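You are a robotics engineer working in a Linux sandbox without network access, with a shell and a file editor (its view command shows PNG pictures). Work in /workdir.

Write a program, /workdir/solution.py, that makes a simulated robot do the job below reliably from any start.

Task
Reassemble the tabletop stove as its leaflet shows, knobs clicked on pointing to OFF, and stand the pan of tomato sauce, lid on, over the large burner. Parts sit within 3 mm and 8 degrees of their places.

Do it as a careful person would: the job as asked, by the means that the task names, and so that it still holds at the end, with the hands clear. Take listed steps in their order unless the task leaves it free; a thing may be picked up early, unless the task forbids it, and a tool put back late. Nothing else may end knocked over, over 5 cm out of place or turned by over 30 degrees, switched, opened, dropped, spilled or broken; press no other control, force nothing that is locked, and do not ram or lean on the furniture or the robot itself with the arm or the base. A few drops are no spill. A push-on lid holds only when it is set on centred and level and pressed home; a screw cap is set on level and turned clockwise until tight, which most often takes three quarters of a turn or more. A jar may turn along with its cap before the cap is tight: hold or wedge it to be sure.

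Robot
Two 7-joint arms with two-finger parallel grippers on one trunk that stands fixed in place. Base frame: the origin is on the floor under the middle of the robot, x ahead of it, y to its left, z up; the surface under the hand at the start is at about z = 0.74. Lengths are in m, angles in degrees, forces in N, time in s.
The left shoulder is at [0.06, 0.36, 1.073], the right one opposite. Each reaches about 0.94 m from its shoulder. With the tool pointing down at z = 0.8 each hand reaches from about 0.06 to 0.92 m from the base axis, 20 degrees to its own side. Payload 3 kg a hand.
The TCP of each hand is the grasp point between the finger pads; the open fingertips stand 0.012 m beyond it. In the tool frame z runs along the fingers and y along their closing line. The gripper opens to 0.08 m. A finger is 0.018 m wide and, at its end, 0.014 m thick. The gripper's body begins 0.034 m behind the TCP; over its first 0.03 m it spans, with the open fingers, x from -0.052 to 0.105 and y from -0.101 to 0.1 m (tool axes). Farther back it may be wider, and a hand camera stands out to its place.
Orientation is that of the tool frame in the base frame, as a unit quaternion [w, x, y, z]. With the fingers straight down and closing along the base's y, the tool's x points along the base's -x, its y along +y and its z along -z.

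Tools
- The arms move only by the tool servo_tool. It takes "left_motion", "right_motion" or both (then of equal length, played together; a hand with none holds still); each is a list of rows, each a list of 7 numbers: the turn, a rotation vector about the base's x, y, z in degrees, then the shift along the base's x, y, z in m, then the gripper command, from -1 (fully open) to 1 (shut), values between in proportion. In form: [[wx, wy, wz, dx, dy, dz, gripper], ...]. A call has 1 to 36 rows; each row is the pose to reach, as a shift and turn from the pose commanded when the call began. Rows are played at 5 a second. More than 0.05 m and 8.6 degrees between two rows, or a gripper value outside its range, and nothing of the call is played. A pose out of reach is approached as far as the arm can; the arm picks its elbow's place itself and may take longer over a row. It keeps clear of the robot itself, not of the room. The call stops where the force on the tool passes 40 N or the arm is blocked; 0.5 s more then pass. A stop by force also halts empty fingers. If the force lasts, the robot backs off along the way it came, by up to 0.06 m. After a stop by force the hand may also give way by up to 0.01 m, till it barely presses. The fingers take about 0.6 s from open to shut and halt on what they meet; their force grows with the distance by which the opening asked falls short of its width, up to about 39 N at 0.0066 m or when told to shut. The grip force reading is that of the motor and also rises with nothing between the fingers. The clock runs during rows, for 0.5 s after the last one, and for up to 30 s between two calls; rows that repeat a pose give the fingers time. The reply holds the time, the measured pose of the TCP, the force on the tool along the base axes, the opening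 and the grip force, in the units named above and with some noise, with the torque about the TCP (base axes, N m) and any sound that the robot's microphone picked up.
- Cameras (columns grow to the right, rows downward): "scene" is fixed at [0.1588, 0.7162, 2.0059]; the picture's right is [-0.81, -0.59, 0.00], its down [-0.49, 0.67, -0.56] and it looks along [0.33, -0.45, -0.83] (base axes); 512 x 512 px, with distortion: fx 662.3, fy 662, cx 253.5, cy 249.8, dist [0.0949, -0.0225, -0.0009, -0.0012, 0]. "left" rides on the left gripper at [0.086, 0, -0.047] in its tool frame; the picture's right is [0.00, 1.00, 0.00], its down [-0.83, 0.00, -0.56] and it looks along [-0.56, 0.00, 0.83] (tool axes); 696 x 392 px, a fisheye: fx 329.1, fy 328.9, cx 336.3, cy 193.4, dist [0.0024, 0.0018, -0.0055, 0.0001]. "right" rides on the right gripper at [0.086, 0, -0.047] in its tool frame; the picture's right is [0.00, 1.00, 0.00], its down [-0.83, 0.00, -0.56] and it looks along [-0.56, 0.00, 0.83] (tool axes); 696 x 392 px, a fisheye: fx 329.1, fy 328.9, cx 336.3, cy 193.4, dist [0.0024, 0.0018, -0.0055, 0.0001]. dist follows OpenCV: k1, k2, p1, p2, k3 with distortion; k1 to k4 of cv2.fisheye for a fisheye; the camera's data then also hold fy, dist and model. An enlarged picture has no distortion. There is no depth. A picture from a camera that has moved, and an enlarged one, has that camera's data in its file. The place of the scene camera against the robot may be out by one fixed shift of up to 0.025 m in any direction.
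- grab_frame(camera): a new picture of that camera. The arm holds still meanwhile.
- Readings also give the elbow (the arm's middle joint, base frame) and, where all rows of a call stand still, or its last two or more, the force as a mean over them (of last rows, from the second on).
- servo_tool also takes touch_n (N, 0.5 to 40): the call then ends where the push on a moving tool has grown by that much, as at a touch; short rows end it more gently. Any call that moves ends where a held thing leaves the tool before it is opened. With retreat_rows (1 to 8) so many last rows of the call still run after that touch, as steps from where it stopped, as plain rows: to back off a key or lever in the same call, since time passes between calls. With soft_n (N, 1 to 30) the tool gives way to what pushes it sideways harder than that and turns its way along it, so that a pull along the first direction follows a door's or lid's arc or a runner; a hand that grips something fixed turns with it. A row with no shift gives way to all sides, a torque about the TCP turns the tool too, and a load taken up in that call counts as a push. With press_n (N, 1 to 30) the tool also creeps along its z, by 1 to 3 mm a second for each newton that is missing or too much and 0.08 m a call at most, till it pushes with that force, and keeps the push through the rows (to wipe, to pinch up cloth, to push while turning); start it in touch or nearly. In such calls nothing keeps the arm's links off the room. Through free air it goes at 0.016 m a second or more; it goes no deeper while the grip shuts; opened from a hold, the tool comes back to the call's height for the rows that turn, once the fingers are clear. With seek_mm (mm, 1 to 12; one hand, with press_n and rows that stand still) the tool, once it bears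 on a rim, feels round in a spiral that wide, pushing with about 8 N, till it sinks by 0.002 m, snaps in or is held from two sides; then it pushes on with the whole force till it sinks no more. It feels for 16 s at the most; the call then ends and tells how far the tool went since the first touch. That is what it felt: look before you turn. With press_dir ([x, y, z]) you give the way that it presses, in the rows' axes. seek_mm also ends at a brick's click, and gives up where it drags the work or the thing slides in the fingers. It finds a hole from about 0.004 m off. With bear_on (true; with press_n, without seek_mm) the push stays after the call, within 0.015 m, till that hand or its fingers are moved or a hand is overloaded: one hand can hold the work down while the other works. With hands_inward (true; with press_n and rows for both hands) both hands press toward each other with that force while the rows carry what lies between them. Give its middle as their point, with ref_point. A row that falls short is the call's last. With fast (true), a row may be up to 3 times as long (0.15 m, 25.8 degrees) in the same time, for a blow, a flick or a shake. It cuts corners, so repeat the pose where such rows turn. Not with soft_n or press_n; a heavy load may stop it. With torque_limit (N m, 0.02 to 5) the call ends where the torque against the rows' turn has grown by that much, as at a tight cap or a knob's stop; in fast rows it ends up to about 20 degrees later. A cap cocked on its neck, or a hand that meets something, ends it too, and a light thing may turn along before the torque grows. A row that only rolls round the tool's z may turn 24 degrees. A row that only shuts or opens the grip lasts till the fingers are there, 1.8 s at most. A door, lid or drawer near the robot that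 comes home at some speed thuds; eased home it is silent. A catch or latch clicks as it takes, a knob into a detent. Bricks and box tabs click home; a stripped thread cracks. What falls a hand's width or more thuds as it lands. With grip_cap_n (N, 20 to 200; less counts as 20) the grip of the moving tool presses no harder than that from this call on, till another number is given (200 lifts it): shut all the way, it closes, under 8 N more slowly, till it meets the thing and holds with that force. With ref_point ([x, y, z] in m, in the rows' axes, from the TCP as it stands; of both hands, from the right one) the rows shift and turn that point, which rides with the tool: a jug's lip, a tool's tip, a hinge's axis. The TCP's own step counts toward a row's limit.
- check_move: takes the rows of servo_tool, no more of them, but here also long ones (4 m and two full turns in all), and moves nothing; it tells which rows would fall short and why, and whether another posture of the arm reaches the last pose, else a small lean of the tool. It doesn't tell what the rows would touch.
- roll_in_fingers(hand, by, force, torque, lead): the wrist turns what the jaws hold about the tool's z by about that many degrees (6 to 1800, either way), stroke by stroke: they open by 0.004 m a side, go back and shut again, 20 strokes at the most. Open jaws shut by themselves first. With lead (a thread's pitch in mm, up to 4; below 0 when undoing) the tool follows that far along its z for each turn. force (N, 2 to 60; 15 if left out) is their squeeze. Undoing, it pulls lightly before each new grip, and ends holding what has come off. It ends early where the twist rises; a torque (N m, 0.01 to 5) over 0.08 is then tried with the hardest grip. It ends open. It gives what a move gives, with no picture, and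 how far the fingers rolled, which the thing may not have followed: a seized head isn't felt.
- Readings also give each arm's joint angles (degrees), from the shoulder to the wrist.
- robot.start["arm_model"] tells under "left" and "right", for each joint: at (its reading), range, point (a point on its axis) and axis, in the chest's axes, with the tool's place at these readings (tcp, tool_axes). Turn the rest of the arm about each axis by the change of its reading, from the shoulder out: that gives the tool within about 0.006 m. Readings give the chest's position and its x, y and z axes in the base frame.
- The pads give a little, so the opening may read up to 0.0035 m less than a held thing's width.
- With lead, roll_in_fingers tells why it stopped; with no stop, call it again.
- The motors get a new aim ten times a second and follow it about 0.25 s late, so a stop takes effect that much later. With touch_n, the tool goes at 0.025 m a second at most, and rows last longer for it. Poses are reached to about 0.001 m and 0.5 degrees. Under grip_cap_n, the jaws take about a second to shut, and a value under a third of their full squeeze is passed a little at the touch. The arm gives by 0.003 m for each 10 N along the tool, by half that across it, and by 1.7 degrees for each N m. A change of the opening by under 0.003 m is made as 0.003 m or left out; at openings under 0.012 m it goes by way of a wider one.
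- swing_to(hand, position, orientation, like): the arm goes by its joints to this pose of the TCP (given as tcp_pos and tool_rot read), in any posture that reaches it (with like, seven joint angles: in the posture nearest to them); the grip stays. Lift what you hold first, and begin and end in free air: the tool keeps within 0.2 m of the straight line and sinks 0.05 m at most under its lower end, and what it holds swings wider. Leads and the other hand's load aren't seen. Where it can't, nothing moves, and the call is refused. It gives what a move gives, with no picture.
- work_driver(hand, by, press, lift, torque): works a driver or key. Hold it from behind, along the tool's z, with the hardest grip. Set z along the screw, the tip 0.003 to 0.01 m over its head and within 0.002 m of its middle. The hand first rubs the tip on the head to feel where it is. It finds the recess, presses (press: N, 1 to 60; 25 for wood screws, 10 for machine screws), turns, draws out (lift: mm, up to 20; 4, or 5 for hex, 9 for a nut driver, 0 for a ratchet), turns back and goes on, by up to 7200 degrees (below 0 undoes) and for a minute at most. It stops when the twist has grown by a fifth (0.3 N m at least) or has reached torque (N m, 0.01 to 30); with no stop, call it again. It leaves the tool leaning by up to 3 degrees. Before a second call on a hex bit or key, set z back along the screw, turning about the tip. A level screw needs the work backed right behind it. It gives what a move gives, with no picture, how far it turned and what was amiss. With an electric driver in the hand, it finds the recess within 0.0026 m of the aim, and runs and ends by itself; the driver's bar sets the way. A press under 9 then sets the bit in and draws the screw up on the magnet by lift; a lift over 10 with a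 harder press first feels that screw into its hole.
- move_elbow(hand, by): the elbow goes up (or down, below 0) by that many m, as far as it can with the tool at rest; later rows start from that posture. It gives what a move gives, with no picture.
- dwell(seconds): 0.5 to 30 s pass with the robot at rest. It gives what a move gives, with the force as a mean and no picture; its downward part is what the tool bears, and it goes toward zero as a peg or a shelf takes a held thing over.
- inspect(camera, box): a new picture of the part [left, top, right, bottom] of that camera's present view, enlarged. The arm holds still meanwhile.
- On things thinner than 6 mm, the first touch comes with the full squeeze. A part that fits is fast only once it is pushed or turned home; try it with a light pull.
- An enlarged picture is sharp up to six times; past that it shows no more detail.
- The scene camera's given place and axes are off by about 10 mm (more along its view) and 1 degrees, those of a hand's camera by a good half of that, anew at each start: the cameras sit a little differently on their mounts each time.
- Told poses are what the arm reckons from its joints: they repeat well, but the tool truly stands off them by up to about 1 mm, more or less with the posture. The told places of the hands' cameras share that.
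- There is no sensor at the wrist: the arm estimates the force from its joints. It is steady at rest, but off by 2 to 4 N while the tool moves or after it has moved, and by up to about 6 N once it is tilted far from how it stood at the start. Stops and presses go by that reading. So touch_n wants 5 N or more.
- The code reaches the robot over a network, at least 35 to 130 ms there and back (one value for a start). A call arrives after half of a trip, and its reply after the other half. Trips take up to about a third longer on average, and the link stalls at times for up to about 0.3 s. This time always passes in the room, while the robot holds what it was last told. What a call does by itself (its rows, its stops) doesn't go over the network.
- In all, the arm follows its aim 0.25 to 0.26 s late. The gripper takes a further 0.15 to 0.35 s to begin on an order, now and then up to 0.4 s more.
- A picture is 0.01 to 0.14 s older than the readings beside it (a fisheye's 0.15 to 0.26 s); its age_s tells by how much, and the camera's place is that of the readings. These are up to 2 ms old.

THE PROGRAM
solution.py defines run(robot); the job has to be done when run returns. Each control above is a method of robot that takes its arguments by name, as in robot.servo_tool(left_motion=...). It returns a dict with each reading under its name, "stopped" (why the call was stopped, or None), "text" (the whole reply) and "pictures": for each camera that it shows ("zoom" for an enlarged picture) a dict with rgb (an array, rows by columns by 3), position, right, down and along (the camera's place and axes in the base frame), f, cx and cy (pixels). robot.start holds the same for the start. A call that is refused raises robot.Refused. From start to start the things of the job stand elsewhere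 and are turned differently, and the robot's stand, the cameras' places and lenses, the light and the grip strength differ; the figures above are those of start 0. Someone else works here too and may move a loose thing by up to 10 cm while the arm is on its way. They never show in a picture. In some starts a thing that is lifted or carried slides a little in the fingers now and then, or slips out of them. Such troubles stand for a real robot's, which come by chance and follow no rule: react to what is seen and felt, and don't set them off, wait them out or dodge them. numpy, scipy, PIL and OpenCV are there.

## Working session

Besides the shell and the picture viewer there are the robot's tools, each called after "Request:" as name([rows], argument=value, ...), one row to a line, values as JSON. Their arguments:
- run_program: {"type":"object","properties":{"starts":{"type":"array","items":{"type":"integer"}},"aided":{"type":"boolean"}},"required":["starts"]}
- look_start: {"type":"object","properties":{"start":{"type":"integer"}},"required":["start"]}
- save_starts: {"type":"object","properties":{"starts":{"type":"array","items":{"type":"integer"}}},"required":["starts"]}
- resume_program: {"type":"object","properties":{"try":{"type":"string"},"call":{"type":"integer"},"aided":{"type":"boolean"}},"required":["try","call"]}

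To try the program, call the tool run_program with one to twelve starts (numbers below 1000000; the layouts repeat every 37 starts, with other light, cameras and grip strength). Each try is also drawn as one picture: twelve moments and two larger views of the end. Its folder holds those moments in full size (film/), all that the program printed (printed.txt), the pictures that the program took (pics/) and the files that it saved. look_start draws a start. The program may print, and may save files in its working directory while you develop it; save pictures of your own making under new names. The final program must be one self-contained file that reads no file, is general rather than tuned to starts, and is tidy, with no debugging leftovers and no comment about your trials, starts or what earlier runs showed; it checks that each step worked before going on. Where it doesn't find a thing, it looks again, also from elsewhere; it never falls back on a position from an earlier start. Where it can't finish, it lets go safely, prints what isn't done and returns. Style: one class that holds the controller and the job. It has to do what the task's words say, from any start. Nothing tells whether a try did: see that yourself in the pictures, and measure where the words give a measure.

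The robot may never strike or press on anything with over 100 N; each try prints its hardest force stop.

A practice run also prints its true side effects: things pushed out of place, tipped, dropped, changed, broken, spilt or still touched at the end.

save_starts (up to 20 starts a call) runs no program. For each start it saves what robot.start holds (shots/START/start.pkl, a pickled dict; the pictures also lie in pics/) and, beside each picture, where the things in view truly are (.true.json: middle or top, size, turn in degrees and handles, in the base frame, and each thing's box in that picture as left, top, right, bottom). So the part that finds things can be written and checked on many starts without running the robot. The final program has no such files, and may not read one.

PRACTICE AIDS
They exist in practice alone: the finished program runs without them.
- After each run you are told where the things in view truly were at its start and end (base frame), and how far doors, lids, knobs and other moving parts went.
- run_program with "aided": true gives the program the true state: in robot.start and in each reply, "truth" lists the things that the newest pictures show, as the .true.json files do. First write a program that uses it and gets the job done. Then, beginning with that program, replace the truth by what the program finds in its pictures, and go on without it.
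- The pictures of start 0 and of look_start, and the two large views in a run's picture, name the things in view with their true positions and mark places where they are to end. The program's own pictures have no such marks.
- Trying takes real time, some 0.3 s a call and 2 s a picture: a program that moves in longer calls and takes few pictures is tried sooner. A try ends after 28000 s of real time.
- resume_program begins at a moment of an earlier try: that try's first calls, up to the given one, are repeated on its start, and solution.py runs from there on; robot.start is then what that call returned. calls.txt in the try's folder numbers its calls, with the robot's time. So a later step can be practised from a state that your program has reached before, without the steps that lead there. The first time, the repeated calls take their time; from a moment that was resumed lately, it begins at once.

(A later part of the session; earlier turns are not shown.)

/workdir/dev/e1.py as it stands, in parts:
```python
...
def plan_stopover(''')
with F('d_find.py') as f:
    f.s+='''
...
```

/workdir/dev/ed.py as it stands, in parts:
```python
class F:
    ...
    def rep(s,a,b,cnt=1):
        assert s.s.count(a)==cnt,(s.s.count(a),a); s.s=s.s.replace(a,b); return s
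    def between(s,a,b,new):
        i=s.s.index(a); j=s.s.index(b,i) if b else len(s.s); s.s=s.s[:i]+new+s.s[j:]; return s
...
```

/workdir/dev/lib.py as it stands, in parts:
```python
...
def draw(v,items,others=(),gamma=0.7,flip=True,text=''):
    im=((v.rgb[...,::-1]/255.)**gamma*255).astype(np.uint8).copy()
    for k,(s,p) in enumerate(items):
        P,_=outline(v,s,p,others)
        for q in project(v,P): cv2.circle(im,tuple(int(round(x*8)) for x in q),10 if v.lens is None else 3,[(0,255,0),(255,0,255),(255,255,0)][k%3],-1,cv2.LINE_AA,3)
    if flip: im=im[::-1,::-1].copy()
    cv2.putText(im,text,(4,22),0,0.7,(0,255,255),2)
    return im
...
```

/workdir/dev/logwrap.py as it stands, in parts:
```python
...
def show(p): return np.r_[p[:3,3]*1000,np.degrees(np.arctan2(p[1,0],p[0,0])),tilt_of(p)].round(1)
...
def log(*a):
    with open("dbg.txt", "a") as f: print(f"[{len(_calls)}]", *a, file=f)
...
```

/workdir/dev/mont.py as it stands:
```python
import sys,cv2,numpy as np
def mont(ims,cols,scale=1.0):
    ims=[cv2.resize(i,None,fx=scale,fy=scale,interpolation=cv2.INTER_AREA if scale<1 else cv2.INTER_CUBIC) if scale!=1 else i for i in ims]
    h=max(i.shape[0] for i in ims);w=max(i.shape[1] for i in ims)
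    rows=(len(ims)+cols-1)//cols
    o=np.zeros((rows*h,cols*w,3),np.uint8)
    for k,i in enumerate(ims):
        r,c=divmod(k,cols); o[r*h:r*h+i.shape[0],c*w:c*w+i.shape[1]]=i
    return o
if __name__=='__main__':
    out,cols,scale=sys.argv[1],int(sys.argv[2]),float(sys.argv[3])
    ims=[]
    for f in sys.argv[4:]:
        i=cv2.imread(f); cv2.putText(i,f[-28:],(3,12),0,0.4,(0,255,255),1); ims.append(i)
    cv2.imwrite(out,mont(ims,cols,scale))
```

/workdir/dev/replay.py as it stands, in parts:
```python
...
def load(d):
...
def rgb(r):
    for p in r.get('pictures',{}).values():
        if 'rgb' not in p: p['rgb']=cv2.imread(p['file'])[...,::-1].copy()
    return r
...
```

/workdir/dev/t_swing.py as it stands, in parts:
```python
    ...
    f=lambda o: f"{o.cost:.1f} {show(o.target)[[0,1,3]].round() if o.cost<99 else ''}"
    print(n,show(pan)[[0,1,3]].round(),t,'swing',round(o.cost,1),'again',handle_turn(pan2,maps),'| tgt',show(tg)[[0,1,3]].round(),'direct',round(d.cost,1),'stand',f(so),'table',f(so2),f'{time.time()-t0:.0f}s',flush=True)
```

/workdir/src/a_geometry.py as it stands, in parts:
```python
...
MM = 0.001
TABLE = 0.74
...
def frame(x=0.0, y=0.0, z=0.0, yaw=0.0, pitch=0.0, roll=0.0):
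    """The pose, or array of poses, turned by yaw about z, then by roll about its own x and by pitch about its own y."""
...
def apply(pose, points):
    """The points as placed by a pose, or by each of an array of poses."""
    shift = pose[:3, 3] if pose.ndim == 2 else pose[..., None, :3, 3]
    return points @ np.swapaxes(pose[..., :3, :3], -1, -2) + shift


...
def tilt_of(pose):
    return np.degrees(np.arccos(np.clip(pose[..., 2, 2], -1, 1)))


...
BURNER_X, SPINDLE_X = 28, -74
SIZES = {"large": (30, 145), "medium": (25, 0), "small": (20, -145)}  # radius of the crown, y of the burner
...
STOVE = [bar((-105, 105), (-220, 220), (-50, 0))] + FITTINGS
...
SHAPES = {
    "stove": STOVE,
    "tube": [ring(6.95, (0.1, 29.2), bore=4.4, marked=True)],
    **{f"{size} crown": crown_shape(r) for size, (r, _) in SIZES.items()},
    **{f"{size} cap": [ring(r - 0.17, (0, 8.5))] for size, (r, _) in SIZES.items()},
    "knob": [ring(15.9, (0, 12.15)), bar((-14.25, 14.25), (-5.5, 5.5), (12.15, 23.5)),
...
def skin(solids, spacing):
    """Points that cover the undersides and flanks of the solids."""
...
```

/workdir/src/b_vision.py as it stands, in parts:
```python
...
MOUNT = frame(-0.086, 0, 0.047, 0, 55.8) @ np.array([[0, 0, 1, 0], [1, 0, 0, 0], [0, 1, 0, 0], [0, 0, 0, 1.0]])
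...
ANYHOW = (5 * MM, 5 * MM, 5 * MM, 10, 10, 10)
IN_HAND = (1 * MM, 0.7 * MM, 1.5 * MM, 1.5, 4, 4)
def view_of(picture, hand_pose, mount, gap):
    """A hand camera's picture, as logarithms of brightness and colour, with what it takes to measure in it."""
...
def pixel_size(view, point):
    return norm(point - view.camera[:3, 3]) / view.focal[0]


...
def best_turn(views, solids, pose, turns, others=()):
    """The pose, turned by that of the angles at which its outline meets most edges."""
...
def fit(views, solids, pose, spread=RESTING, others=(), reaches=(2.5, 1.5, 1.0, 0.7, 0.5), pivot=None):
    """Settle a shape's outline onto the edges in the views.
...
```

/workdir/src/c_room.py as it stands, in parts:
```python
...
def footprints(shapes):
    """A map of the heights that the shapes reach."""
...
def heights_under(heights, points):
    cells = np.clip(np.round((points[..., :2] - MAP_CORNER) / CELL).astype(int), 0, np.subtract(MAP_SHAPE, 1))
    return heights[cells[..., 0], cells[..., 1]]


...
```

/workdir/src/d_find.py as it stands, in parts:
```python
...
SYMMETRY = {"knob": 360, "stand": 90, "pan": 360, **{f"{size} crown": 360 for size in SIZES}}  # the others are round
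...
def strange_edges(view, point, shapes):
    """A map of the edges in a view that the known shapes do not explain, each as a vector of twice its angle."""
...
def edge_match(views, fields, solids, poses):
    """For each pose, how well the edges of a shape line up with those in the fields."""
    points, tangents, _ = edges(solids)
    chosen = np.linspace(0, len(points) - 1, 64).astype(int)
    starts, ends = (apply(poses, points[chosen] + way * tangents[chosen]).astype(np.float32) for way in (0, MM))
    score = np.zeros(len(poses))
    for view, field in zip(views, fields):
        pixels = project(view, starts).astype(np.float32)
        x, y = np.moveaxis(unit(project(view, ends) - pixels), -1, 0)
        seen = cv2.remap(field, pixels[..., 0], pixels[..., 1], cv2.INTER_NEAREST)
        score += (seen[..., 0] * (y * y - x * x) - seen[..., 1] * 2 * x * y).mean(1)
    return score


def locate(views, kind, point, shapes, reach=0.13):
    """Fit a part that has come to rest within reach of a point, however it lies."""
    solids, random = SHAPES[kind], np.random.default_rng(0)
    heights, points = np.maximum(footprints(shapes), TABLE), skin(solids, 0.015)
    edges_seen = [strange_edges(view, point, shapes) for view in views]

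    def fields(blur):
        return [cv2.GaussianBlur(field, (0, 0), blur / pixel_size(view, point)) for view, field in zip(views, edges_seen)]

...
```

```bash
cd /workdir; cat dev/slips.py; cat dev/replay.py; cat dev/lib.py; cat dev/pic.py; for r in 103 104 105; do echo == $r; grep -E "TROUBLE|located|clear|Trace|INJ|->" runs/017_start$r/dbg.txt | cut -c1-150 | awk 'NR<=45'; done
```

```text
import pickle,numpy as np,sys,re
for d in sys.argv[1:]:
    try: st,log=pickle.load(open(d+'/log.pkl','rb')); L=open(d+'/dbg.txt').read()
    except Exception: continue
    for m in re.finditer(r'\[(\d+)\] TROUBLE the (.*) slipped',L):
        i=int(m[1]); g=[int(x) for x in re.findall(r'\[(\d+)\] +gap',L) if int(x)<=i][-1]
        n,kw,r=log[i-1]; h=[q[:-7] for q in kw if q.endswith('_motion')][0]; r0=log[g-1][2]
        name={'stand':'pan stand','lid':'pan lid','pan':'sauce pan'}.get(m[2],m[2].replace(' crown',' burner crown').replace(' cap',' flame cap'))
        T=[t for _,_,x in log[i:i+25] for t in x.get('truth',[]) if name in t['name']]
        T=min(T,key=lambda t:np.hypot(*np.subtract(t['centre'],r[h+'_tcp_pos'])[:2])) if T else None
        print(d[5:],i,m[2],f"after {r['time_s']-r0['time_s']:.1f}s from",np.round(r0[h+'_tcp_pos'][:2],2),'at',np.round(r[h+'_tcp_pos'],2),'lies',T and (T['centre'],T['tilt']))
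from lib import *
class Done(Exception): pass
def load(d):
    st,log=pickle.load(open(d+'/log.pkl','rb'))
    files=[f for f in sorted(glob.glob(d+'/pics/*.png'),key=lambda f:int(f.split('/')[-1].split('_')[0])) if not f.split('/')[-1].startswith('000')]
    k=0
    for n,kw,r in log:
        for c,p in r.get('pictures',{}).items():
            if k<len(files): assert c in files[k],(c,files[k]); p['file']=files[k]
            k+=1
    return st,log
def rgb(r):
    for p in r.get('pictures',{}).values():
        if 'rgb' not in p: p['rgb']=cv2.imread(p['file'])[...,::-1].copy()
    return r
class Fake:
    class Refused(Exception): pass
    def __init__(s,d,stop=None): s.start,s.log=load(d); s.i=0; s.stop=stop or len(s.log)
    def __getattr__(s,name):
        def call(**kw):
            if s.i>=s.stop: raise Done()
            while name!='servo_tool' and s.log[s.i][0]=='servo_tool':
                s.job.readings.update(s.log[s.i][2]); s.i+=1
            n,k,r=s.log[s.i]
            if n!=name and name=='servo_tool': return {**s.job.readings,'stopped':None,'heard':''}
            assert n==name,(s.i,n,name)
            s.i+=1
            return rgb(r)
        return call
VERBOSE=[True]
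def log(*a):
    if VERBOSE[0]: print(f'[{ROBOT.i}]',*a)
def view_at(log_,i,hand,mount):
    n,kw,r=log_[i-1]; prev=[x[2] for x in log_[:i] if f'{hand}_tcp_pos' in x[2]][-1]
    w,x,y,z=prev[f'{hand}_tool_rot']; P=frame(*prev[f'{hand}_tcp_pos']); P[:3,:3]=Rotation.from_quat([x,y,z,w]).as_matrix()*[-1,1,-1]
    return view_of(list(rgb(r)['pictures'].values())[0],P,mount,prev[f'{hand}_finger_gap'])
import sys,glob,pickle,time,warnings
sys.path.insert(0,'/workdir/dev')
from mont import mont
for _f in sorted(glob.glob('/workdir/src/[a-z]_*.py')): exec(compile(open(_f).read(),_f,'exec'))
np.set_printoptions(suppress=True,precision=3,linewidth=220)
def oldview(f,mount=MOUNT,gap=0.08):
    d=pickle.load(open(f,'rb')); t,R=d['pose']; H=np.eye(4); H[:3,:3]=R@np.diag([-1,1,-1]); H[:3,3]=t
    return view_of(list(d['pictures'].values())[0],H,mount,gap)
def draw(v,items,others=(),gamma=0.7,flip=True,text=''):
    im=((v.rgb[...,::-1]/255.)**gamma*255).astype(np.uint8).copy()
    for k,(s,p) in enumerate(items):
        P,_=outline(v,s,p,others)
        for q in project(v,P): cv2.circle(im,tuple(int(round(x*8)) for x in q),10 if v.lens is None else 3,[(0,255,0),(255,0,255),(255,255,0)][k%3],-1,cv2.LINE_AA,3)
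    if flip: im=im[::-1,::-1].copy()
    cv2.putText(im,text,(4,22),0,0.7,(0,255,255),2)
    return im
def show(p): return np.r_[p[:3,3]*1000,np.degrees(np.arctan2(p[1,0],p[0,0])),tilt_of(p)].round(2)
def survey_of(d):
    s=pickle.load(open(d+'/survey.pkl','rb')); V=[]
    for h in s['views']:
        for v in s['views'][h]:
            v.image=view_of(dict(rgb=v.rgb,f=1,cx=0,cy=0),v.hand,MOUNT,0.08).image; V.append(v)
    return V,s
from replay import *
ims=[]
for a in sys.argv[3:]:
    d,ii=a.split(':'); st,L=load('runs/'+d)
    for i in map(int,ii.split(',')):
        p=list(L[i-1][2]['pictures'].values())[0]; im=cv2.imread(p['file'])[::-1,::-1]; im=((im/255.)**0.7*255).astype(np.uint8); cv2.putText(im,f'{d} {i}',(5,25),0,0.8,(0,255,255),2); ims.append(im)
cv2.imwrite('view/a.png',mont(ims,int(sys.argv[1]),float(sys.argv[2])))
== 103
[40] 95s tube [779.5 121.2 740.    0.    0. ] -> place left [-150.    4.    0.] [   0.674    0.029    0.821 -149.8      4.       0.   ] 1.2
[58] 148s tube [781.4  62.5 740.   -0.    0. ] -> place left [170.   8.   0.] [  0.674  -0.116   0.822 170.141   7.997  -0.003] 1.4
[76] 173s tube [784.9 -30.3 740.    0.    0. ] -> place right [170.   8.   0.] [  0.674  -0.26    0.822 140.092   7.986   0.016] 2.1
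[109] 223s large crown [729.3 345.1 740.   20.5   0. ] -> place left [71.  4.  0.] [ 0.675  0.03   0.822 50.068  4.001  0.007] 1.5
[119] TROUBLE the large crown slipped out of the fingers
[128] located large crown [721.4 294.6 744.8  17.    8. ] 0.77 1020
[128] clear large crown [721.4 294.6 744.8  17.    8. ] 10 1.2
[128] 260s large crown [721.4 294.6 744.8  17.    8. ] -> away left [67. 36. -6.] [ 0.422  0.266  0.757 66.903 30.     0.   ] 1.2
[144] 320s large crown [420.  260.4 740.   17.    0. ] -> place right [-33.   4.   0.] [  0.675   0.029   0.822 -49.932   4.006  -0.002] 1.4
[163] 357s medium crown [933.2 303.2 740.  -46.1   0. ] -> stopover left [-176.   30.    0.] [  0.421   0.034   0.757 -84.861  30.      0.   ] 5.7
[182] 424s medium crown [420.6  39.7 740.   45.4   0. ] -> place left [55. -0.  0.] [ 0.675 -0.115  0.821 10.139 -0.018  0.022] 1.5
[199] 456s small crown [736.9 433.5 740.   82.9   0. ] -> stopover left [53. -0.  0.] [ 0.42   0.1    0.754 15.249 -0.     0.   ] 2.6
[215] 507s small crown [419.8 100.3 740.   45.4   0. ] -> place right [55. -0.  0.] [ 0.675 -0.26   0.82  10.249 -0.012  0.026] 1.6
[225] TROUBLE the small crown slipped out of the fingers
[234] located small crown [429.8 -45.9 739.8  -2.2   0.4] 0.77 701
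[234] 544s small crown [429.8 -45.9 740.   -2.2   0. ] -> place right [-42.  -0.   0.] [  0.675  -0.26    0.82  -39.751   0.012   0.026] 1.3
[255] 603s small cap [ 790.9 -315.   740.    -0.     0. ] -> place right [160.  -4.   0.] [  0.675  -0.26    0.837 141.269  -3.971  -0.12 ] 1.6
[266] TROUBLE the small cap slipped out of the fingers
[275] located small cap [ 839.6 -215.1  768.1 -141.7   47.2] 0.69 274
[275] clear small cap [ 839.6 -215.1  768.1 -141.7   47.2] 10 inf
[275] clear medium cap [ 798.6 -235.3  740.    -0.     0. ] 10 5.5
[275] 641s medium cap [ 798.6 -235.3  740.    -0.     0. ] -> away right [-10.  -0.   0.] [  0.42   -0.24    0.756 -10.     -0.      0.   ] 5.5
[278] TROUBLE something has been moved
[287] located small cap [ 757.9 -202.6  762.4 -126.4  115.6] 0.53 198
[312] located small cap [ 851.4 -187.6  768.4  131.2  136.6] 0.52 248
[320] located small cap [ 850.  -114.7  767.1   78.1  134.7] 0.52 247
[329] located small cap [ 836.  -546.9  793.1  101.4  119.7] 0.55 224
[329] clear small cap [ 836.  -546.9  793.1  101.4  119.7] 10 inf
[329] TROUBLE there is no way to carry the small cap
[344] clear small cap [ 836.  -546.9  793.1  101.4  119.7] 10 inf
[344] TROUBLE there is no way to carry the small cap
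[359] clear small cap [ 836.  -546.9  793.1  101.4  119.7] 10 inf
[359] TROUBLE there is no way to carry the small cap
[374] clear small cap [ 836.  -546.9  793.1  101.4  119.7] 10 inf
[374] TROUBLE there is no way to carry the small cap
[391] clear small cap [ 836.  -546.9  793.1  101.4  119.7] 10 inf
[391] TROUBLE there is no way to carry the small cap
[406] clear small cap [ 836.  -546.9  793.1  101.4  119.7] 10 inf
[406] TROUBLE there is no way to carry the small cap
[421] clear small cap [ 836.  -546.9  793.1  101.4  119.7] 10 inf
[421] TROUBLE there is no way to carry the small cap
[436] clear small cap [ 836.  -546.9  793.1  101.4  119.7] 10 inf
[436] TROUBLE there is no way to carry the small cap
[451] clear small cap [ 836.  -546.9  793.1  101.4  119.7] 10 inf
[451] TROUBLE there is no way to carry the small cap
== 104
[40] 96s tube [752.1 -11.  740.   -0.    0. ] -> place right [180.  -0.   0.] [  0.627  -0.239   0.821 178.867  -0.      0.   ] 1.2
[60] 163s tube [810.4 -34.3 740.   -0.    0. ] -> place right [170.  16.   0.] [  0.632   0.051   0.823 158.773  15.987   0.013] 1.7
[78] 190s tube [835.5  45.3 740.    0.    0. ] -> place left [-160.   30.    0.] [   0.628   -0.094    0.823 -161.244   29.98     0.01 ] 2.5
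[88] TROUBLE the tube slipped out of the fingers
[98] located tube [832.5  44.4 740.7 -74.    0.7] 0.87 248
[98] 240s tube [832.5  44.4 740.  -74.    0. ] -> place left [-164.   25.    0.] [   0.629   -0.094    0.823 -161.244   24.98     0.01 ] 2.3
[119] 274s medium crown [791.5 339.2 740.  -21.5   0. ] -> place left [-72.   4.   0.] [  0.631  -0.094   0.821 -51.238   3.989  -0.024] 1.5
[128] TROUBLE the medium crown slipped out of the fingers
[138] located medium crown [ 829.3   46.8  759.4 -138.5   41.5] 0.54 420
[162] located medium crown [ 716.8 -104.4  778.7  -88.3   69.6] 0.51 508
[168] located medium crown [ 499.7  -33.8  785.  -142.8  113.9] 0.36 279
[175] located medium crown [ 867.9 -183.7  764.1  127.3  134.4] 0.41 593
[183] located medium crown [631.2 137.6 804.   64.8 119.7] 0.48 373
[191] located medium crown [ 537.8 -314.7  814.9  166.2  112.2] 0.37 544
[199] located medium crown [594.4 138.1 804.1 115.1 119.2] 0.42 461
[207] located medium crown [ 894.7 -332.9  766.8  179.2   58.9] 0.57 472
[207] clear medium crown [ 894.7 -332.9  766.8  179.2   58.9] 10 inf
[207] TROUBLE there is no way to carry the medium crown
[223] clear medium crown [ 894.7 -332.9  766.8  179.2   58.9] 10 inf
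[223] TROUBLE there is no way to carry the medium crown
[238] clear medium crown [ 894.7 -332.9  766.8  179.2   58.9] 10 inf
[238] TROUBLE there is no way to carry the medium crown
[253] clear medium crown [ 894.7 -332.9  766.8  179.2   58.9] 10 inf
[253] TROUBLE there is no way to carry the medium crown
[268] clear medium crown [ 894.7 -332.9  766.8  179.2   58.9] 10 inf
[268] TROUBLE there is no way to carry the medium crown
[283] clear medium crown [ 894.7 -332.9  766.8  179.2   58.9] 10 inf
[283] TROUBLE there is no way to carry the medium crown
[300] clear medium crown [ 894.7 -332.9  766.8  179.2   58.9] 10 inf
[300] TROUBLE there is no way to carry the medium crown
[315] clear medium crown [ 894.7 -332.9  766.8  179.2   58.9] 10 inf
[315] TROUBLE there is no way to carry the medium crown
[330] clear medium crown [ 894.7 -332.9  766.8  179.2   58.9] 10 inf
[330] TROUBLE there is no way to carry the medium crown
[345] clear medium crown [ 894.7 -332.9  766.8  179.2   58.9] 10 inf
[345] TROUBLE there is no way to carry the medium crown
[360] clear medium crown [ 894.7 -332.9  766.8  179.2   58.9] 10 inf
[360] TROUBLE there is no way to carry the medium crown
[375] clear medium crown [ 894.7 -332.9  766.8  179.2   58.9] 10 inf
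[375] TROUBLE there is no way to carry the medium crown
[392] clear medium crown [ 894.7 -332.9  766.8  179.2   58.9] 10 inf
[392] TROUBLE there is no way to carry the medium crown
== 105
[40] 96s tube [781.4 -41.5 740.    0.    0. ] -> place right [-170.    4.    0.] [   0.673    0.044    0.821 -173.588    4.       0.   ] 1.2
[65] 165s tube [838.5  64.4 740.   -0.    0. ] -> place left [-160.   25.    0.] [   0.662   -0.102    0.823 -163.778   24.983   -0.009] 2.6
[99] 219s tube [834.4 -16.4 740.    0.    0. ] -> place left [160.  25.   0.] [  0.654  -0.245   0.823 166.248  24.979  -0.005] 2.9
[117] 244s large crown [669.6 375.6 740.  -14.4   0. ] -> place left [-44.  -0.   0.] [  0.674   0.044   0.821 -33.648   0.031   0.   ] 1.3
[126] TROUBLE the large crown slipped out of the fingers
[136] located large crown [668.1 376.1 741.  -10.3   0.2] 0.74 1048
[136] 284s large crown [668.1 376.1 740.  -10.3   0. ] -> place left [40. -0.  0.] [ 0.674  0.044  0.821 46.352  0.005  0.031] 1.3
[154] 342s medium crown [884.9 337.2 740.  -24.5   0. ] -> stopover left [-154.   20.    0.] [   0.417   -0.083    0.756 -133.526   20.       0.   ] 3
[172] 404s medium crown [419.8 -79.2 740.   -3.5   0. ] -> place right [46. -0.  0.] [ 0.665 -0.101  0.82  46.474 -0.005  0.027] 1.2
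[192] 440s small crown [804.4 436.  740.   59.4   0. ] -> stopover left [29. -0.  0.] [  0.42   -0.02    0.754 -33.558  -0.      0.   ] 2.5
[209] 498s small crown [420.3 -20.3 740.   -3.3   0. ] -> place right [17. -0.  0.] [ 0.655 -0.247  0.82  16.442 -0.017  0.015] 1.3
[219] TROUBLE the small crown slipped out of the fingers
[228] located small crown [ 545.  -139.   790.4   -2.9    0.3] 0.65 742
[228] clear small crown [ 545.  -139.   790.4   -2.9    0.3] 10 1.8
[228] 535s small crown [ 545.  -139.   790.4   -2.9    0.3] -> away left [-43.   4.  -0.] [  0.421  -0.181   0.755 -42.898   4.      0.   ] 1.8
[245] 598s small crown [ 420.9 -180.3  740.    -3.     0. ] -> place right [17. -0.  0.] [ 0.655 -0.247  0.82  16.442 -0.017  0.015] 1.2
[264] 633s medium cap [ 801.2 -213.7  740.    -0.     0. ] -> place right [-20.   4.   0.] [  0.664  -0.102   0.836 -23.898   4.094   0.004] 1.2
[274] TROUBLE the medium cap slipped out of the fingers
[283] located medium cap [ 724.2 -150.5  789.9 -166.6    1.2] 0.88 264
[283] clear medium cap [ 724.2 -150.5  789.9 -166.6    1.2] 10 2.0
[283] 664s medium cap [ 724.2 -150.5  789.9 -166.6    1.2] -> away right [123.  -0.   1.] [  0.42    0.04    0.754 123.429  -0.      0.   ] 2.0
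[299] 703s small cap [ 822.6 -291.   740.    -0.     0. ] -> place right [-20.   4.   0.] [  0.655  -0.247   0.836 -33.821   4.141  -0.147] 1.3
[310] TROUBLE the small cap slipped out of the fingers
[319] located small cap [ 765.1 -278.2  739.5  -31.7    2. ] 0.9 180
[319] 738s small cap [ 765.1 -278.2  740.   -31.7    0. ] -> place right [178.  -4.   0.] [  0.655  -0.247   0.836 146.179  -4.141   0.147] 1.5
[328] TROUBLE the small cap slipped out of the fingers
[337] located small cap [ 692.3 -256.7  794.    11.8    1.4] 0.87 194
[337] clear small cap [ 692.3 -256.7  794.    11.8    1.4] 10 1.6
[337] 776s small cap [ 692.3 -256.7  794.    11.8    1.4] -> away right [-28.  20.  -1.] [ 0.421 -0.12   0.756 -8.167 20.     0.   ] 1.6
[352] 809s small cap [ 419.8 -120.2  740.    31.6    0. ] -> place right [-48.  -0.   0.] [  0.654  -0.247   0.835 -43.821   0.113  -0.169] 1.2
[370] 836s medium cap [ 420.4   40.   740.  -166.6    0. ] -> place left [53. -0.  0.] [ 0.664 -0.102  0.835 56.102  0.012  0.094] 1.3
[388] 866s large cap [ 818.  -123.8  740.     0.     0. ] -> place right [20. -4.  0.] [ 0.672  0.043  0.835 36.491 -4.113 -0.063] 2.8
[408] 897s knob [ 499.3 -552.9  740.    51.2    0. ] -> place right [51. -0.  0.] [ 0.552 -0.24   0.819 -3.586 -0.033  0.005] 1.2
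[428] 929s knob [ 573.5 -418.4  740.   -11.2    0. ] -> place right [-11.   8.   0.] [ 0.564 -0.095  0.821 -3.734  7.97   0.008] 1.3
[448] 958s knob [ 450.2 -330.8  740.    -2.8    0. ] -> place right [177.  -0.   0.] [  0.571   0.049   0.82  176.195   0.028  -0.009] 1.3
[470] 994s stand [607.2 205.1 740.    2.2   0. ] -> place right [47.  4.  0.] [ 0.624 -0.273  0.844 41.139  3.971 -0.016] 1.1
[488] 1027s stand [515.3 385.3 740.    1.9   0. ] -> place left [47. -0.  0.] [ 0.634 -0.128  0.843 41.222 -0.033 -0.021] 1.1
[507] 1058s stand [756.2 219.8 740.    4.8   0. ] -> place left [-130.   -8.    0.] [   0.705    0.071    0.844 -138.695   -7.954    0.026] 1.4
[514] TROUBLE the stand slipped out of the fingers
[523] located stand [759.1 222.1 740.9 -85.1   0. ] 0.94 1466
[523] 1090s stand [759.1 222.1 740.  -85.1   0. ] -> place left [-130.   -8.    0.] [   0.705    0.071    0.844 -138.695   -7.954    0.026] 1.4
[557] 1178s pan [ 921.  -440.5  739.8 -133.1    0.1] -> stopover right [-133.   33.   -0.] [ 0.662 -0.002  0.873 91.305 33.     0.   ] 2.7
[575] 1241s pan [ 663.9 -101.   841.9   91.3    0. ] -> place left [91. 33.  0.] [  0.646   0.138   0.873 106.305  33.002  -0.049] 0.8
[595] 1278s lid [ 684.8 -468.5  740.    -0.     0. ] -> place right [30.  4.  0.] [ 0.675  0.043  0.918 26.066  4.081 -0.155] 0.9
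[605] TROUBLE the lid slipped out of the fingers
```

```bash
cd /workdir; python3 dev/slips.py runs/01[2-6]_start* 2>&1 | cut -c1-200; python3 dev/slips.py runs/017_start102 runs/017_start104 | grep tube; ls runs | cut -c1-3 | sort | uniq -c
```

```text
013_start4 146 small crown after 2.5s from [0.72 0.45] at [0.72 0.45 0.85] lies ([0.717, 0.45, 0.75], 0)
013_start4 392 lid after 1.3s from [ 0.68 -0.47] at [ 0.68 -0.47  0.8 ] lies ([0.68, -0.469, 0.759], 0)
013_start7 143 medium crown after 4.1s from [0.89 0.28] at [0.82 0.16 0.86] lies ([0.85, 0.21, 0.847], 0)
013_start7 173 small crown after 2.4s from [0.81 0.37] at [0.81 0.37 0.85] lies None
014_start20 307 stand after 2.4s from [0.57 0.41] at [0.57 0.41 0.91] lies ([0.57, 0.407, 0.786], 0)
014_start20 319 stand after 2.2s from [0.56 0.44] at [0.56 0.44 0.88] lies ([0.569, 0.415, 0.766], 0)
015_start20 125 large crown after 4.4s from [0.73 0.35] at [0.68 0.14 0.87] lies ([0.679, 0.199, 0.756], 12)
016_start13 302 stand after 4.7s from [0.51 0.18] at [ 0.56 -0.07  0.9 ] lies ([0.554, 0.003, 0.83], 14)
016_start16 327 stand after 6.1s from [0.57 0.43] at [ 0.66 -0.07  0.89] lies ([0.606, 0.024, 0.853], 92)
016_start17 214 large cap after 2.3s from [ 0.8  -0.14] at [ 0.8  -0.14  0.85] lies ([0.802, -0.141, 0.745], 0)
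016_start17 314 stand after 6.1s from [0.84 0.21] at [ 0.65 -0.1   0.9 ] lies ([0.723, -0.049, 0.8], 44)
016_start18 177 medium cap after 2.5s from [ 0.81 -0.24] at [ 0.81 -0.24  0.84] lies ([0.807, -0.236, 0.745], 0)
016_start18 310 stand after 1.3s from [0.53 0.24] at [0.53 0.24 0.81] lies ([0.554, 0.222, 0.766], 0)
016_start24 319 stand after 7.8s from [0.47 0.17] at [ 0.62 -0.29  0.9 ] lies ([0.568, -0.19, 0.829], 14)
017_start102 66 tube after 1.6s from [0.77 0.01] at [0.77 0.01 0.79] lies ([0.773, 0.011, 0.755], 0)
017_start104 88 tube after 1.1s from [0.83 0.05] at [0.83 0.04 0.79] lies ([0.832, 0.045, 0.755], 0)
      1 003
      1 004
      1 005
      1 006
      1 007
      1 008
      3 009
      1 010
      1 011
      1 012
      4 013
     10 014
     10 015
     12 016
      6 017
```

```bash
cd /workdir; python3 dev/pic.py 3 0.6 017_start103:270,272,275 017_start104:133,135,138; ls runs/017_start104 | head -30; grep -E "^\[(12[0-9]|13[0-9])\]" runs/017_start104/dbg.txt | cut -c1-160
```

```text
calls.txt
dbg.txt
film
film.png
loc_138_mediumcrown.pkl
loc_162_mediumcrown.pkl
loc_168_mediumcrown.pkl
loc_175_mediumcrown.pkl
loc_183_mediumcrown.pkl
loc_191_mediumcrown.pkl
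loc_199_mediumcrown.pkl
loc_207_mediumcrown.pkl
loc_98_tube.pkl
log.pkl
pics
printed.txt
solution.py
[122]    above [791.2 339.1 740.1 -21.5   0. ] 0.72 305 
[123]    short 0.6 off [0.1 0.1] push 1.7
[124]    close [791.2 339.3 740.6 -21.8   0.2] 0.78 279 off [-0.2 -0.  -0.1]
[125]    gap 0.0493 of 0.05
[128]    ! the held thing left the tool None
[128] TROUBLE the medium crown slipped out of the fingers
[138] located medium crown [ 829.3   46.8  759.4 -138.5   41.5] 0.54 420
[138]    still tube True [-0.1 -0.6 -0.1] 1.0 0.9 186
[138]    still tube True [-0.2 -0.2 -0.1] 0.8 0.66 185
[138]    still large cap False [0.6 0.1 0.4] 0.7 0.94 317Traceback (most recent call last):
  File "/workdir/dev/pic.py", line 6, in <module>
    p=list(L[i-1][2]['pictures'].values())[0]; im=cv2.imread(p['file'])[::-1,::-1]; im=((im/255.)**0.7*255).astype(np.uint8); cv2.putText(im,f'{d} {i}',(5,25),0,0.8,(0,255,255),2); ims.append(im)
      ~~~~~~~~~~~~~~~~~~~~~~~~~~~~~~~~~~~~^^^
IndexError: list index out of range
```

```bash
cd /workdir; cat > dev/t_loc.py <<'EOF'
from replay import *
import os
def dumps(d):
    st,L=load(d)
    for f in sorted(glob.glob(d+'/loc_*.pkl'),key=lambda f:int(f.split('_')[-2])):
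        D=pickle.load(open(f,'rb')); V=[]
        for v,c in zip(D['views'],D['calls']):
            p=list(rgb(L[c-1][2])['pictures'].values())[0]
            w=view_of(p,v['hand'],MOUNT,0.08); w.camera=v['camera']; V.append(w)
        yield f,V,D['kind'],D['point'],[(SHAPES[k],p) for k,p in D['things']],L
if __name__=='__main__':
    ims=[]
    for a in sys.argv[1:]:
        d,c=a.split(':')
        for f,V,kind,point,shapes,L in dumps('runs/'+d):
            if f.split('_')[-2]==c:
                r=locate(V,kind,point,shapes); print(f,point,show(r.pose),r.found,r.points)
                ims+=[draw(v,[(SHAPES[kind],r.pose)]) for v in V]; break
    cv2.imwrite('view/a.png',mont(ims,3,0.75))
EOF
python3 dev/t_loc.py 017_start103:275 017_start104:138 017_start102:223
```

```text
runs/017_start103/loc_275_smallcap.pkl [ 0.726 -0.31   0.78 ] [ 839.55 -215.11  768.11 -141.68   47.2 ] 0.691110030457041 274
runs/017_start104/loc_138_mediumcrown.pkl [ 0.681 -0.044  0.78 ] [ 829.25   46.79  759.42 -138.48   41.5 ] 0.5416280591733809 420
runs/017_start102/loc_223_smallcap.pkl [ 0.713 -0.263  0.78 ] [ 854.21 -219.18  757.33   96.39   45.81] 0.5991858799733376 225
```

View /workdir/view/a.png

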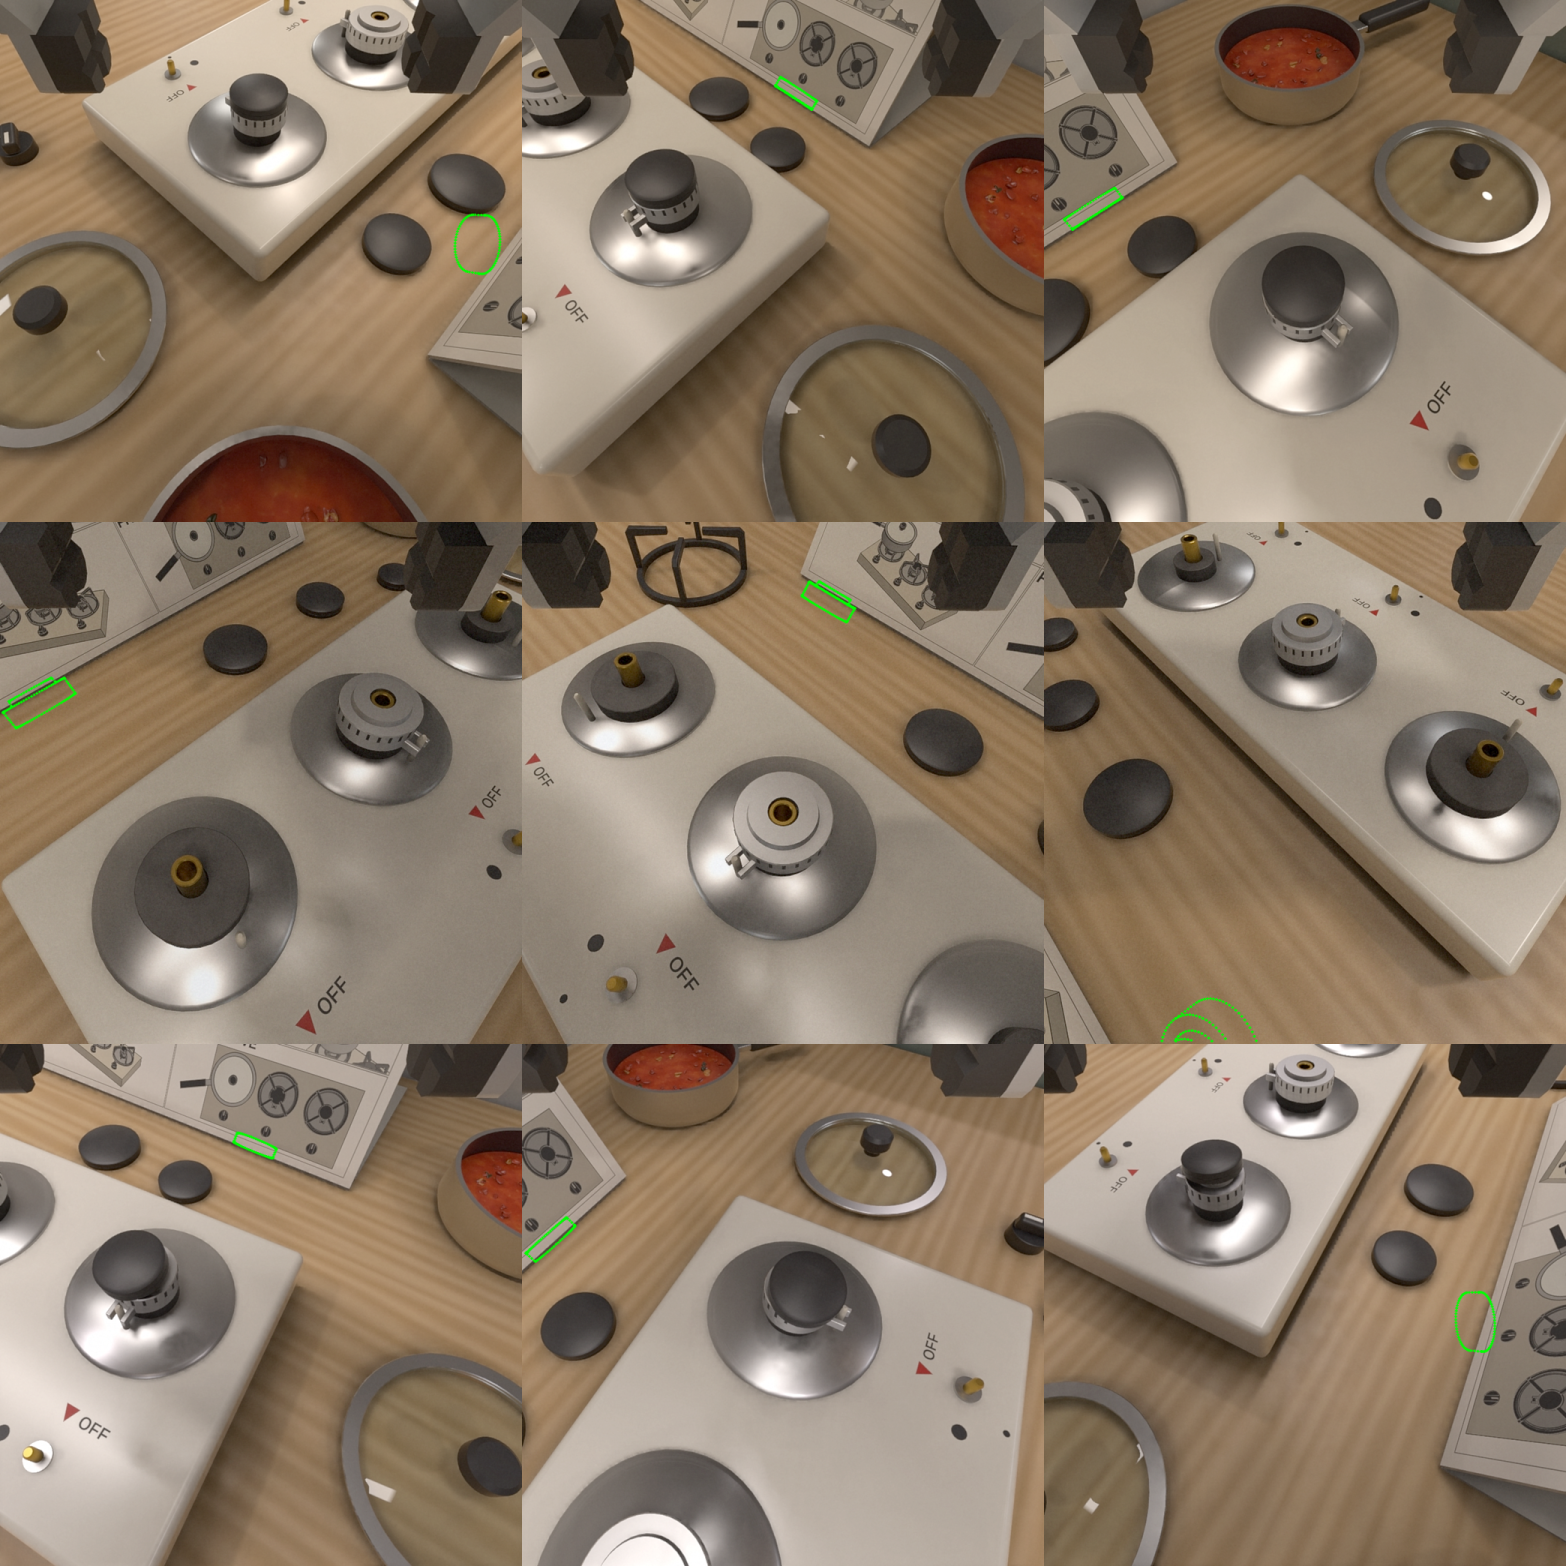

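```bash
cd /workdir; python3 - <<'EOF'
import pickle
st,L=pickle.load(open('runs/017_start103/log.pkl','rb'))
for t in L[274][2]['truth']: print(t)
EOF
ls runs/017*/loc_* | wc -l; cat dev/ed.py
```

```text
{'name': 'tabletop stove', 'centre': [0.646, -0.116, 0.779], 'size': [0.44, 0.21, 0.079], 'yaw': -90.0, 'tilt': 0, 'foot_top_z': [0.74, 0.819]}
{'name': 'mixer tube', 'centre': [0.674, 0.029, 0.809], 'size': [0.014, 0.014, 0.03], 'yaw': -94.0, 'tilt': 0, 'foot_top_z': [0.794, 0.824]}
{'name': 'large burner crown', 'centre': [0.669, 0.028, 0.815], 'size': [0.06, 0.069, 0.019], 'yaw': -90.0, 'tilt': 0, 'foot_top_z': [0.806, 0.825]}
{'name': 'large flame cap', 'centre': [0.807, -0.145, 0.745], 'size': [0.06, 0.06, 0.01], 'yaw': -87.0, 'tilt': 0, 'foot_top_z': [0.74, 0.75]}
{'name': 'pan stand', 'centre': [0.599, 0.206, 0.766], 'size': [0.121, 0.121, 0.052], 'yaw': -79.0, 'tilt': 0, 'foot_top_z': [0.74, 0.792]}
{'name': 'mixer tube', 'centre': [0.675, -0.116, 0.809], 'size': [0.014, 0.014, 0.03], 'yaw': -87.0, 'tilt': 0, 'foot_top_z': [0.794, 0.824]}
{'name': 'medium burner crown', 'centre': [0.67, -0.116, 0.815], 'size': [0.05, 0.059, 0.019], 'yaw': -90.0, 'tilt': 0, 'foot_top_z': [0.806, 0.825]}
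{'name': 'medium flame cap', 'centre': [0.798, -0.237, 0.745], 'size': [0.05, 0.05, 0.01], 'yaw': -95.0, 'tilt': 0, 'foot_top_z': [0.74, 0.75]}
{'name': 'pan stand', 'centre': [0.76, 0.215, 0.766], 'size': [0.121, 0.121, 0.052], 'yaw': -94.0, 'tilt': 0, 'foot_top_z': [0.74, 0.792]}
{'name': 'mixer tube', 'centre': [0.675, -0.261, 0.809], 'size': [0.014, 0.014, 0.03], 'yaw': -100.0, 'tilt': 0, 'foot_top_z': [0.794, 0.824]}
{'name': 'small burner crown', 'centre': [0.671, -0.261, 0.815], 'size': [0.04, 0.049, 0.019], 'yaw': -89.0, 'tilt': 0, 'foot_top_z': [0.806, 0.825]}
{'name': 'small flame cap', 'centre': [0.676, -0.261, 0.826], 'size': [0.04, 0.04, 0.01], 'yaw': -108.0, 'tilt': 0, 'foot_top_z': [0.821, 0.831]}
{'name': 'pan stand', 'centre': [0.577, 0.396, 0.766], 'size': [0.121, 0.121, 0.052], 'yaw': -116.0, 'tilt': 0, 'foot_top_z': [0.74, 0.792]}
{'name': 'small sauce pan', 'centre': [0.861, -0.497, 0.762], 'size': [0.251, 0.142, 0.045], 'yaw': -101.0, 'tilt': 0, 'foot_top_z': [0.74, 0.785]}
{'name': 'pan lid', 'centre': [0.674, -0.449, 0.759], 'size': [0.144, 0.144, 0.039], 'yaw': -92.0, 'tilt': 0, 'foot_top_z': [0.74, 0.779]}
{'name': 'control knob', 'centre': [0.504, -0.392, 0.752], 'size': [0.032, 0.032, 0.025], 'yaw': -113.0, 'tilt': 0, 'foot_top_z': [0.74, 0.765]}
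273
class F:
    def __init__(s,p): s.p='/workdir/src/'+p; s.s=open(s.p).read()
    def rep(s,a,b,cnt=1):
        assert s.s.count(a)==cnt,(s.s.count(a),a); s.s=s.s.replace(a,b); return s
    def between(s,a,b,new):
        i=s.s.index(a); j=s.s.index(b,i) if b else len(s.s); s.s=s.s[:i]+new+s.s[j:]; return s
    def __enter__(s): return s
    def __exit__(s,t,*a):
        if t is None: open(s.p,'w').write(s.s)
```

```bash
cd /workdir/dev; python3 - <<'EOF'
from ed import F
with F('d_find.py') as f:
    f.rep('''    """For each pose, how well the edges of a shape line up with those in the fields."""''','''    """For each pose, how well the edges of a shape line up with those in the fields, all of them alike."""''')
    f.rep('''        score += (seen[..., 0] * (y * y - x * x) - seen[..., 1] * 2 * x * y).mean(1)
''','''        score += np.sqrt((seen[..., 0] * (y * y - x * x) - seen[..., 1] * 2 * x * y).mean(1).clip(0))
''')
    f.between('def locate(',None,'''def fit_all_views(views, kind, pose, shapes):
    """Fit a part that lies anyhow near a pose; it counts as found as far as the worst view of it agrees."""
    solids = SHAPES[kind]
    others = [shape for shape in shapes if shape[0] is STOVE or norm((shape[1] - pose)[:3, 3]) < 0.15]
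    pose = fit(views, [solid for solid in solids if solid.radius], pose, ANYHOW, others).pose
    pose = best_turn(views, solids, pose, np.arange(0, SYMMETRY.get(kind, 1), 5), others)
    found = fit(views, solids, pose, ANYHOW, others)
    singles = [fit([view], solids, found.pose, IN_HAND, others, reaches=(0.7,)) for view in views]
    shares = [single.found for single in singles if single.points > 30]
    found.found = (found.found + min(shares)) / 2 if len(shares) > 1 else 0
    if len(solids) == 1 and tilt_of(found.pose) > 90:  # a plain cylinder looks the same upside down
        found.pose = found.pose @ frame(z=solids[0].z.sum(), pitch=180)
    return found


def locate(views, kind, point, shapes, seats, reach=0.13):
    """Fit a part that has come to rest, however it lies, within reach of a point or on one of its seats."""
    solids, random = SHAPES[kind], np.random.default_rng(0)
    heights, points = np.maximum(footprints(shapes), TABLE), skin(solids, 0.015)
    edges_seen = [strange_edges(view, point, shapes) for view in views]

    def fields(blur):
        return [cv2.GaussianBlur(field, (0, 0), blur / pixel_size(view, point)) for view, field in zip(views, edges_seen)]

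    def dropped(middle, reach, count, tilt):
        x, y = middle[:2, None] + random.uniform(-reach, reach, (2, count))
        poses = frame(x, y, 0, random.uniform(0, 360, count), random.normal(0, tilt, count)) @ frame(yaw=random.uniform(0, 360, count))
        placed = apply(poses, points)
        poses[:, 2, 3] = (heights_under(heights, placed) - placed[..., 2]).max(1)
        return poses[np.argsort(-edge_match(views, coarse, solids, poses))[:40]]

    coarse = fields(2.5 * MM)
    poses = np.vstack([dropped(point, reach, 10000, tilt) for tilt in (0, 10, 15, 20, 30, 40, 60, 90)]
                      + [dropped(seat[:3, 3], 0.02, 2000, 15) for seat in seats])
    size = np.ptp(points, axis=0).max() / 2
    for step in np.array([4, 3, 2.5, 2, 1.5, 1.2, 1, 0.8]) * MM:
        shakes = random.normal(0, step, (6, len(poses), 30)) * np.r_[0, np.ones(29)]
        tries = poses[:, None] @ frame(*shakes[:3], *np.degrees(shakes[3:] / size))
        score = edge_match(views, fields(0.6 * step), solids, tries.reshape(-1, 4, 4)).reshape(-1, 30)
        poses = tries[np.arange(len(poses)), score.argmax(1)][np.argsort(-score.max(1))[:int(0.7 * len(poses))]]
    return max((fit_all_views(views, kind, pose, shapes) for pose in [*poses[:8], *seats]), key=lambda found: found.found)
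''')
EOF
cd /workdir; cat > dev/t_loc2.py <<'EOF'
from t_loc import *
NAME=lambda k:{'stand':'pan stand','lid':'pan lid','pan':'sauce pan'}.get(k,k.replace(' crown',' burner crown').replace(' cap',' flame cap'))
def seats_for(kind,shapes,point):
    stove=shapes[0][1]; size=kind.split()[0]; base=kind.split()[-1]
    h={'tube':3.8,'crown':16,'cap':31,'knob':2,'stand':0.3,'pan':52,'lid':91.8}[base]
    S=[stove@frame((SPINDLE_X if base=='knob' else BURNER_X)*MM,SIZES[s][1]*MM,h*MM) for s in SIZES if size not in SIZES or s==size]
    S=[s for s in S if not any(sh is SHAPES[kind] and norm((p-s)[:3,3])<0.01 for sh,p in shapes)]
    return [s for s in S if norm(s[:2,3]-point[:2])<0.17]
for d in sys.argv[2:]:
    n=0; T=open(d+'/dbg.txt').read()
    for f,V,kind,point,shapes,L in dumps(d):
        i=int(f.split('_')[-2])
        tr=[t for c in L[i-6:i] for t in c[2].get('truth',[]) if NAME(kind) in t['name']]
        tr=[t for t in tr if not any(sh is SHAPES[kind] and norm(p[:2,3]-t['centre'][:2])<0.012 for sh,p in shapes)]
        tr=min(tr,key=lambda t:norm(np.subtract(t['centre'],point)[:2]),default=None)
        near=tr and abs(np.subtract(tr['centre'],point)[:2]).max()<0.14
        if kind=='tube' and near and tr['centre'][2]>0.8: continue
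        if not near:
            n+=1
            if n>int(sys.argv[1]): continue
        t0=time.time(); r=locate(V,kind,point,shapes,seats_for(kind,shapes,point))
        err=near and norm(r.pose[:2,3]-tr['centre'][:2])*1000
        print(f[9:],'NEAR' if near else 'none',round(r.found,2),r.points,show(r.pose).round(0),near and (round(err),tr['centre'][2],tr['tilt']),f'{time.time()-t0:.0f}s',flush=True)
EOF
(python3 dev/t_loc2.py 5 runs/017_start10{1,3,5} > /tmp/a1 2>&1 & python3 dev/t_loc2.py 5 runs/017_start10{2,4,6} > /tmp/a2 2>&1; wait); cat /tmp/a1 /tmp/a2
```

```text
Still running in the background as job /tmp/bash_jobs.1000/d5607d1bab1b (pid 6365).
```

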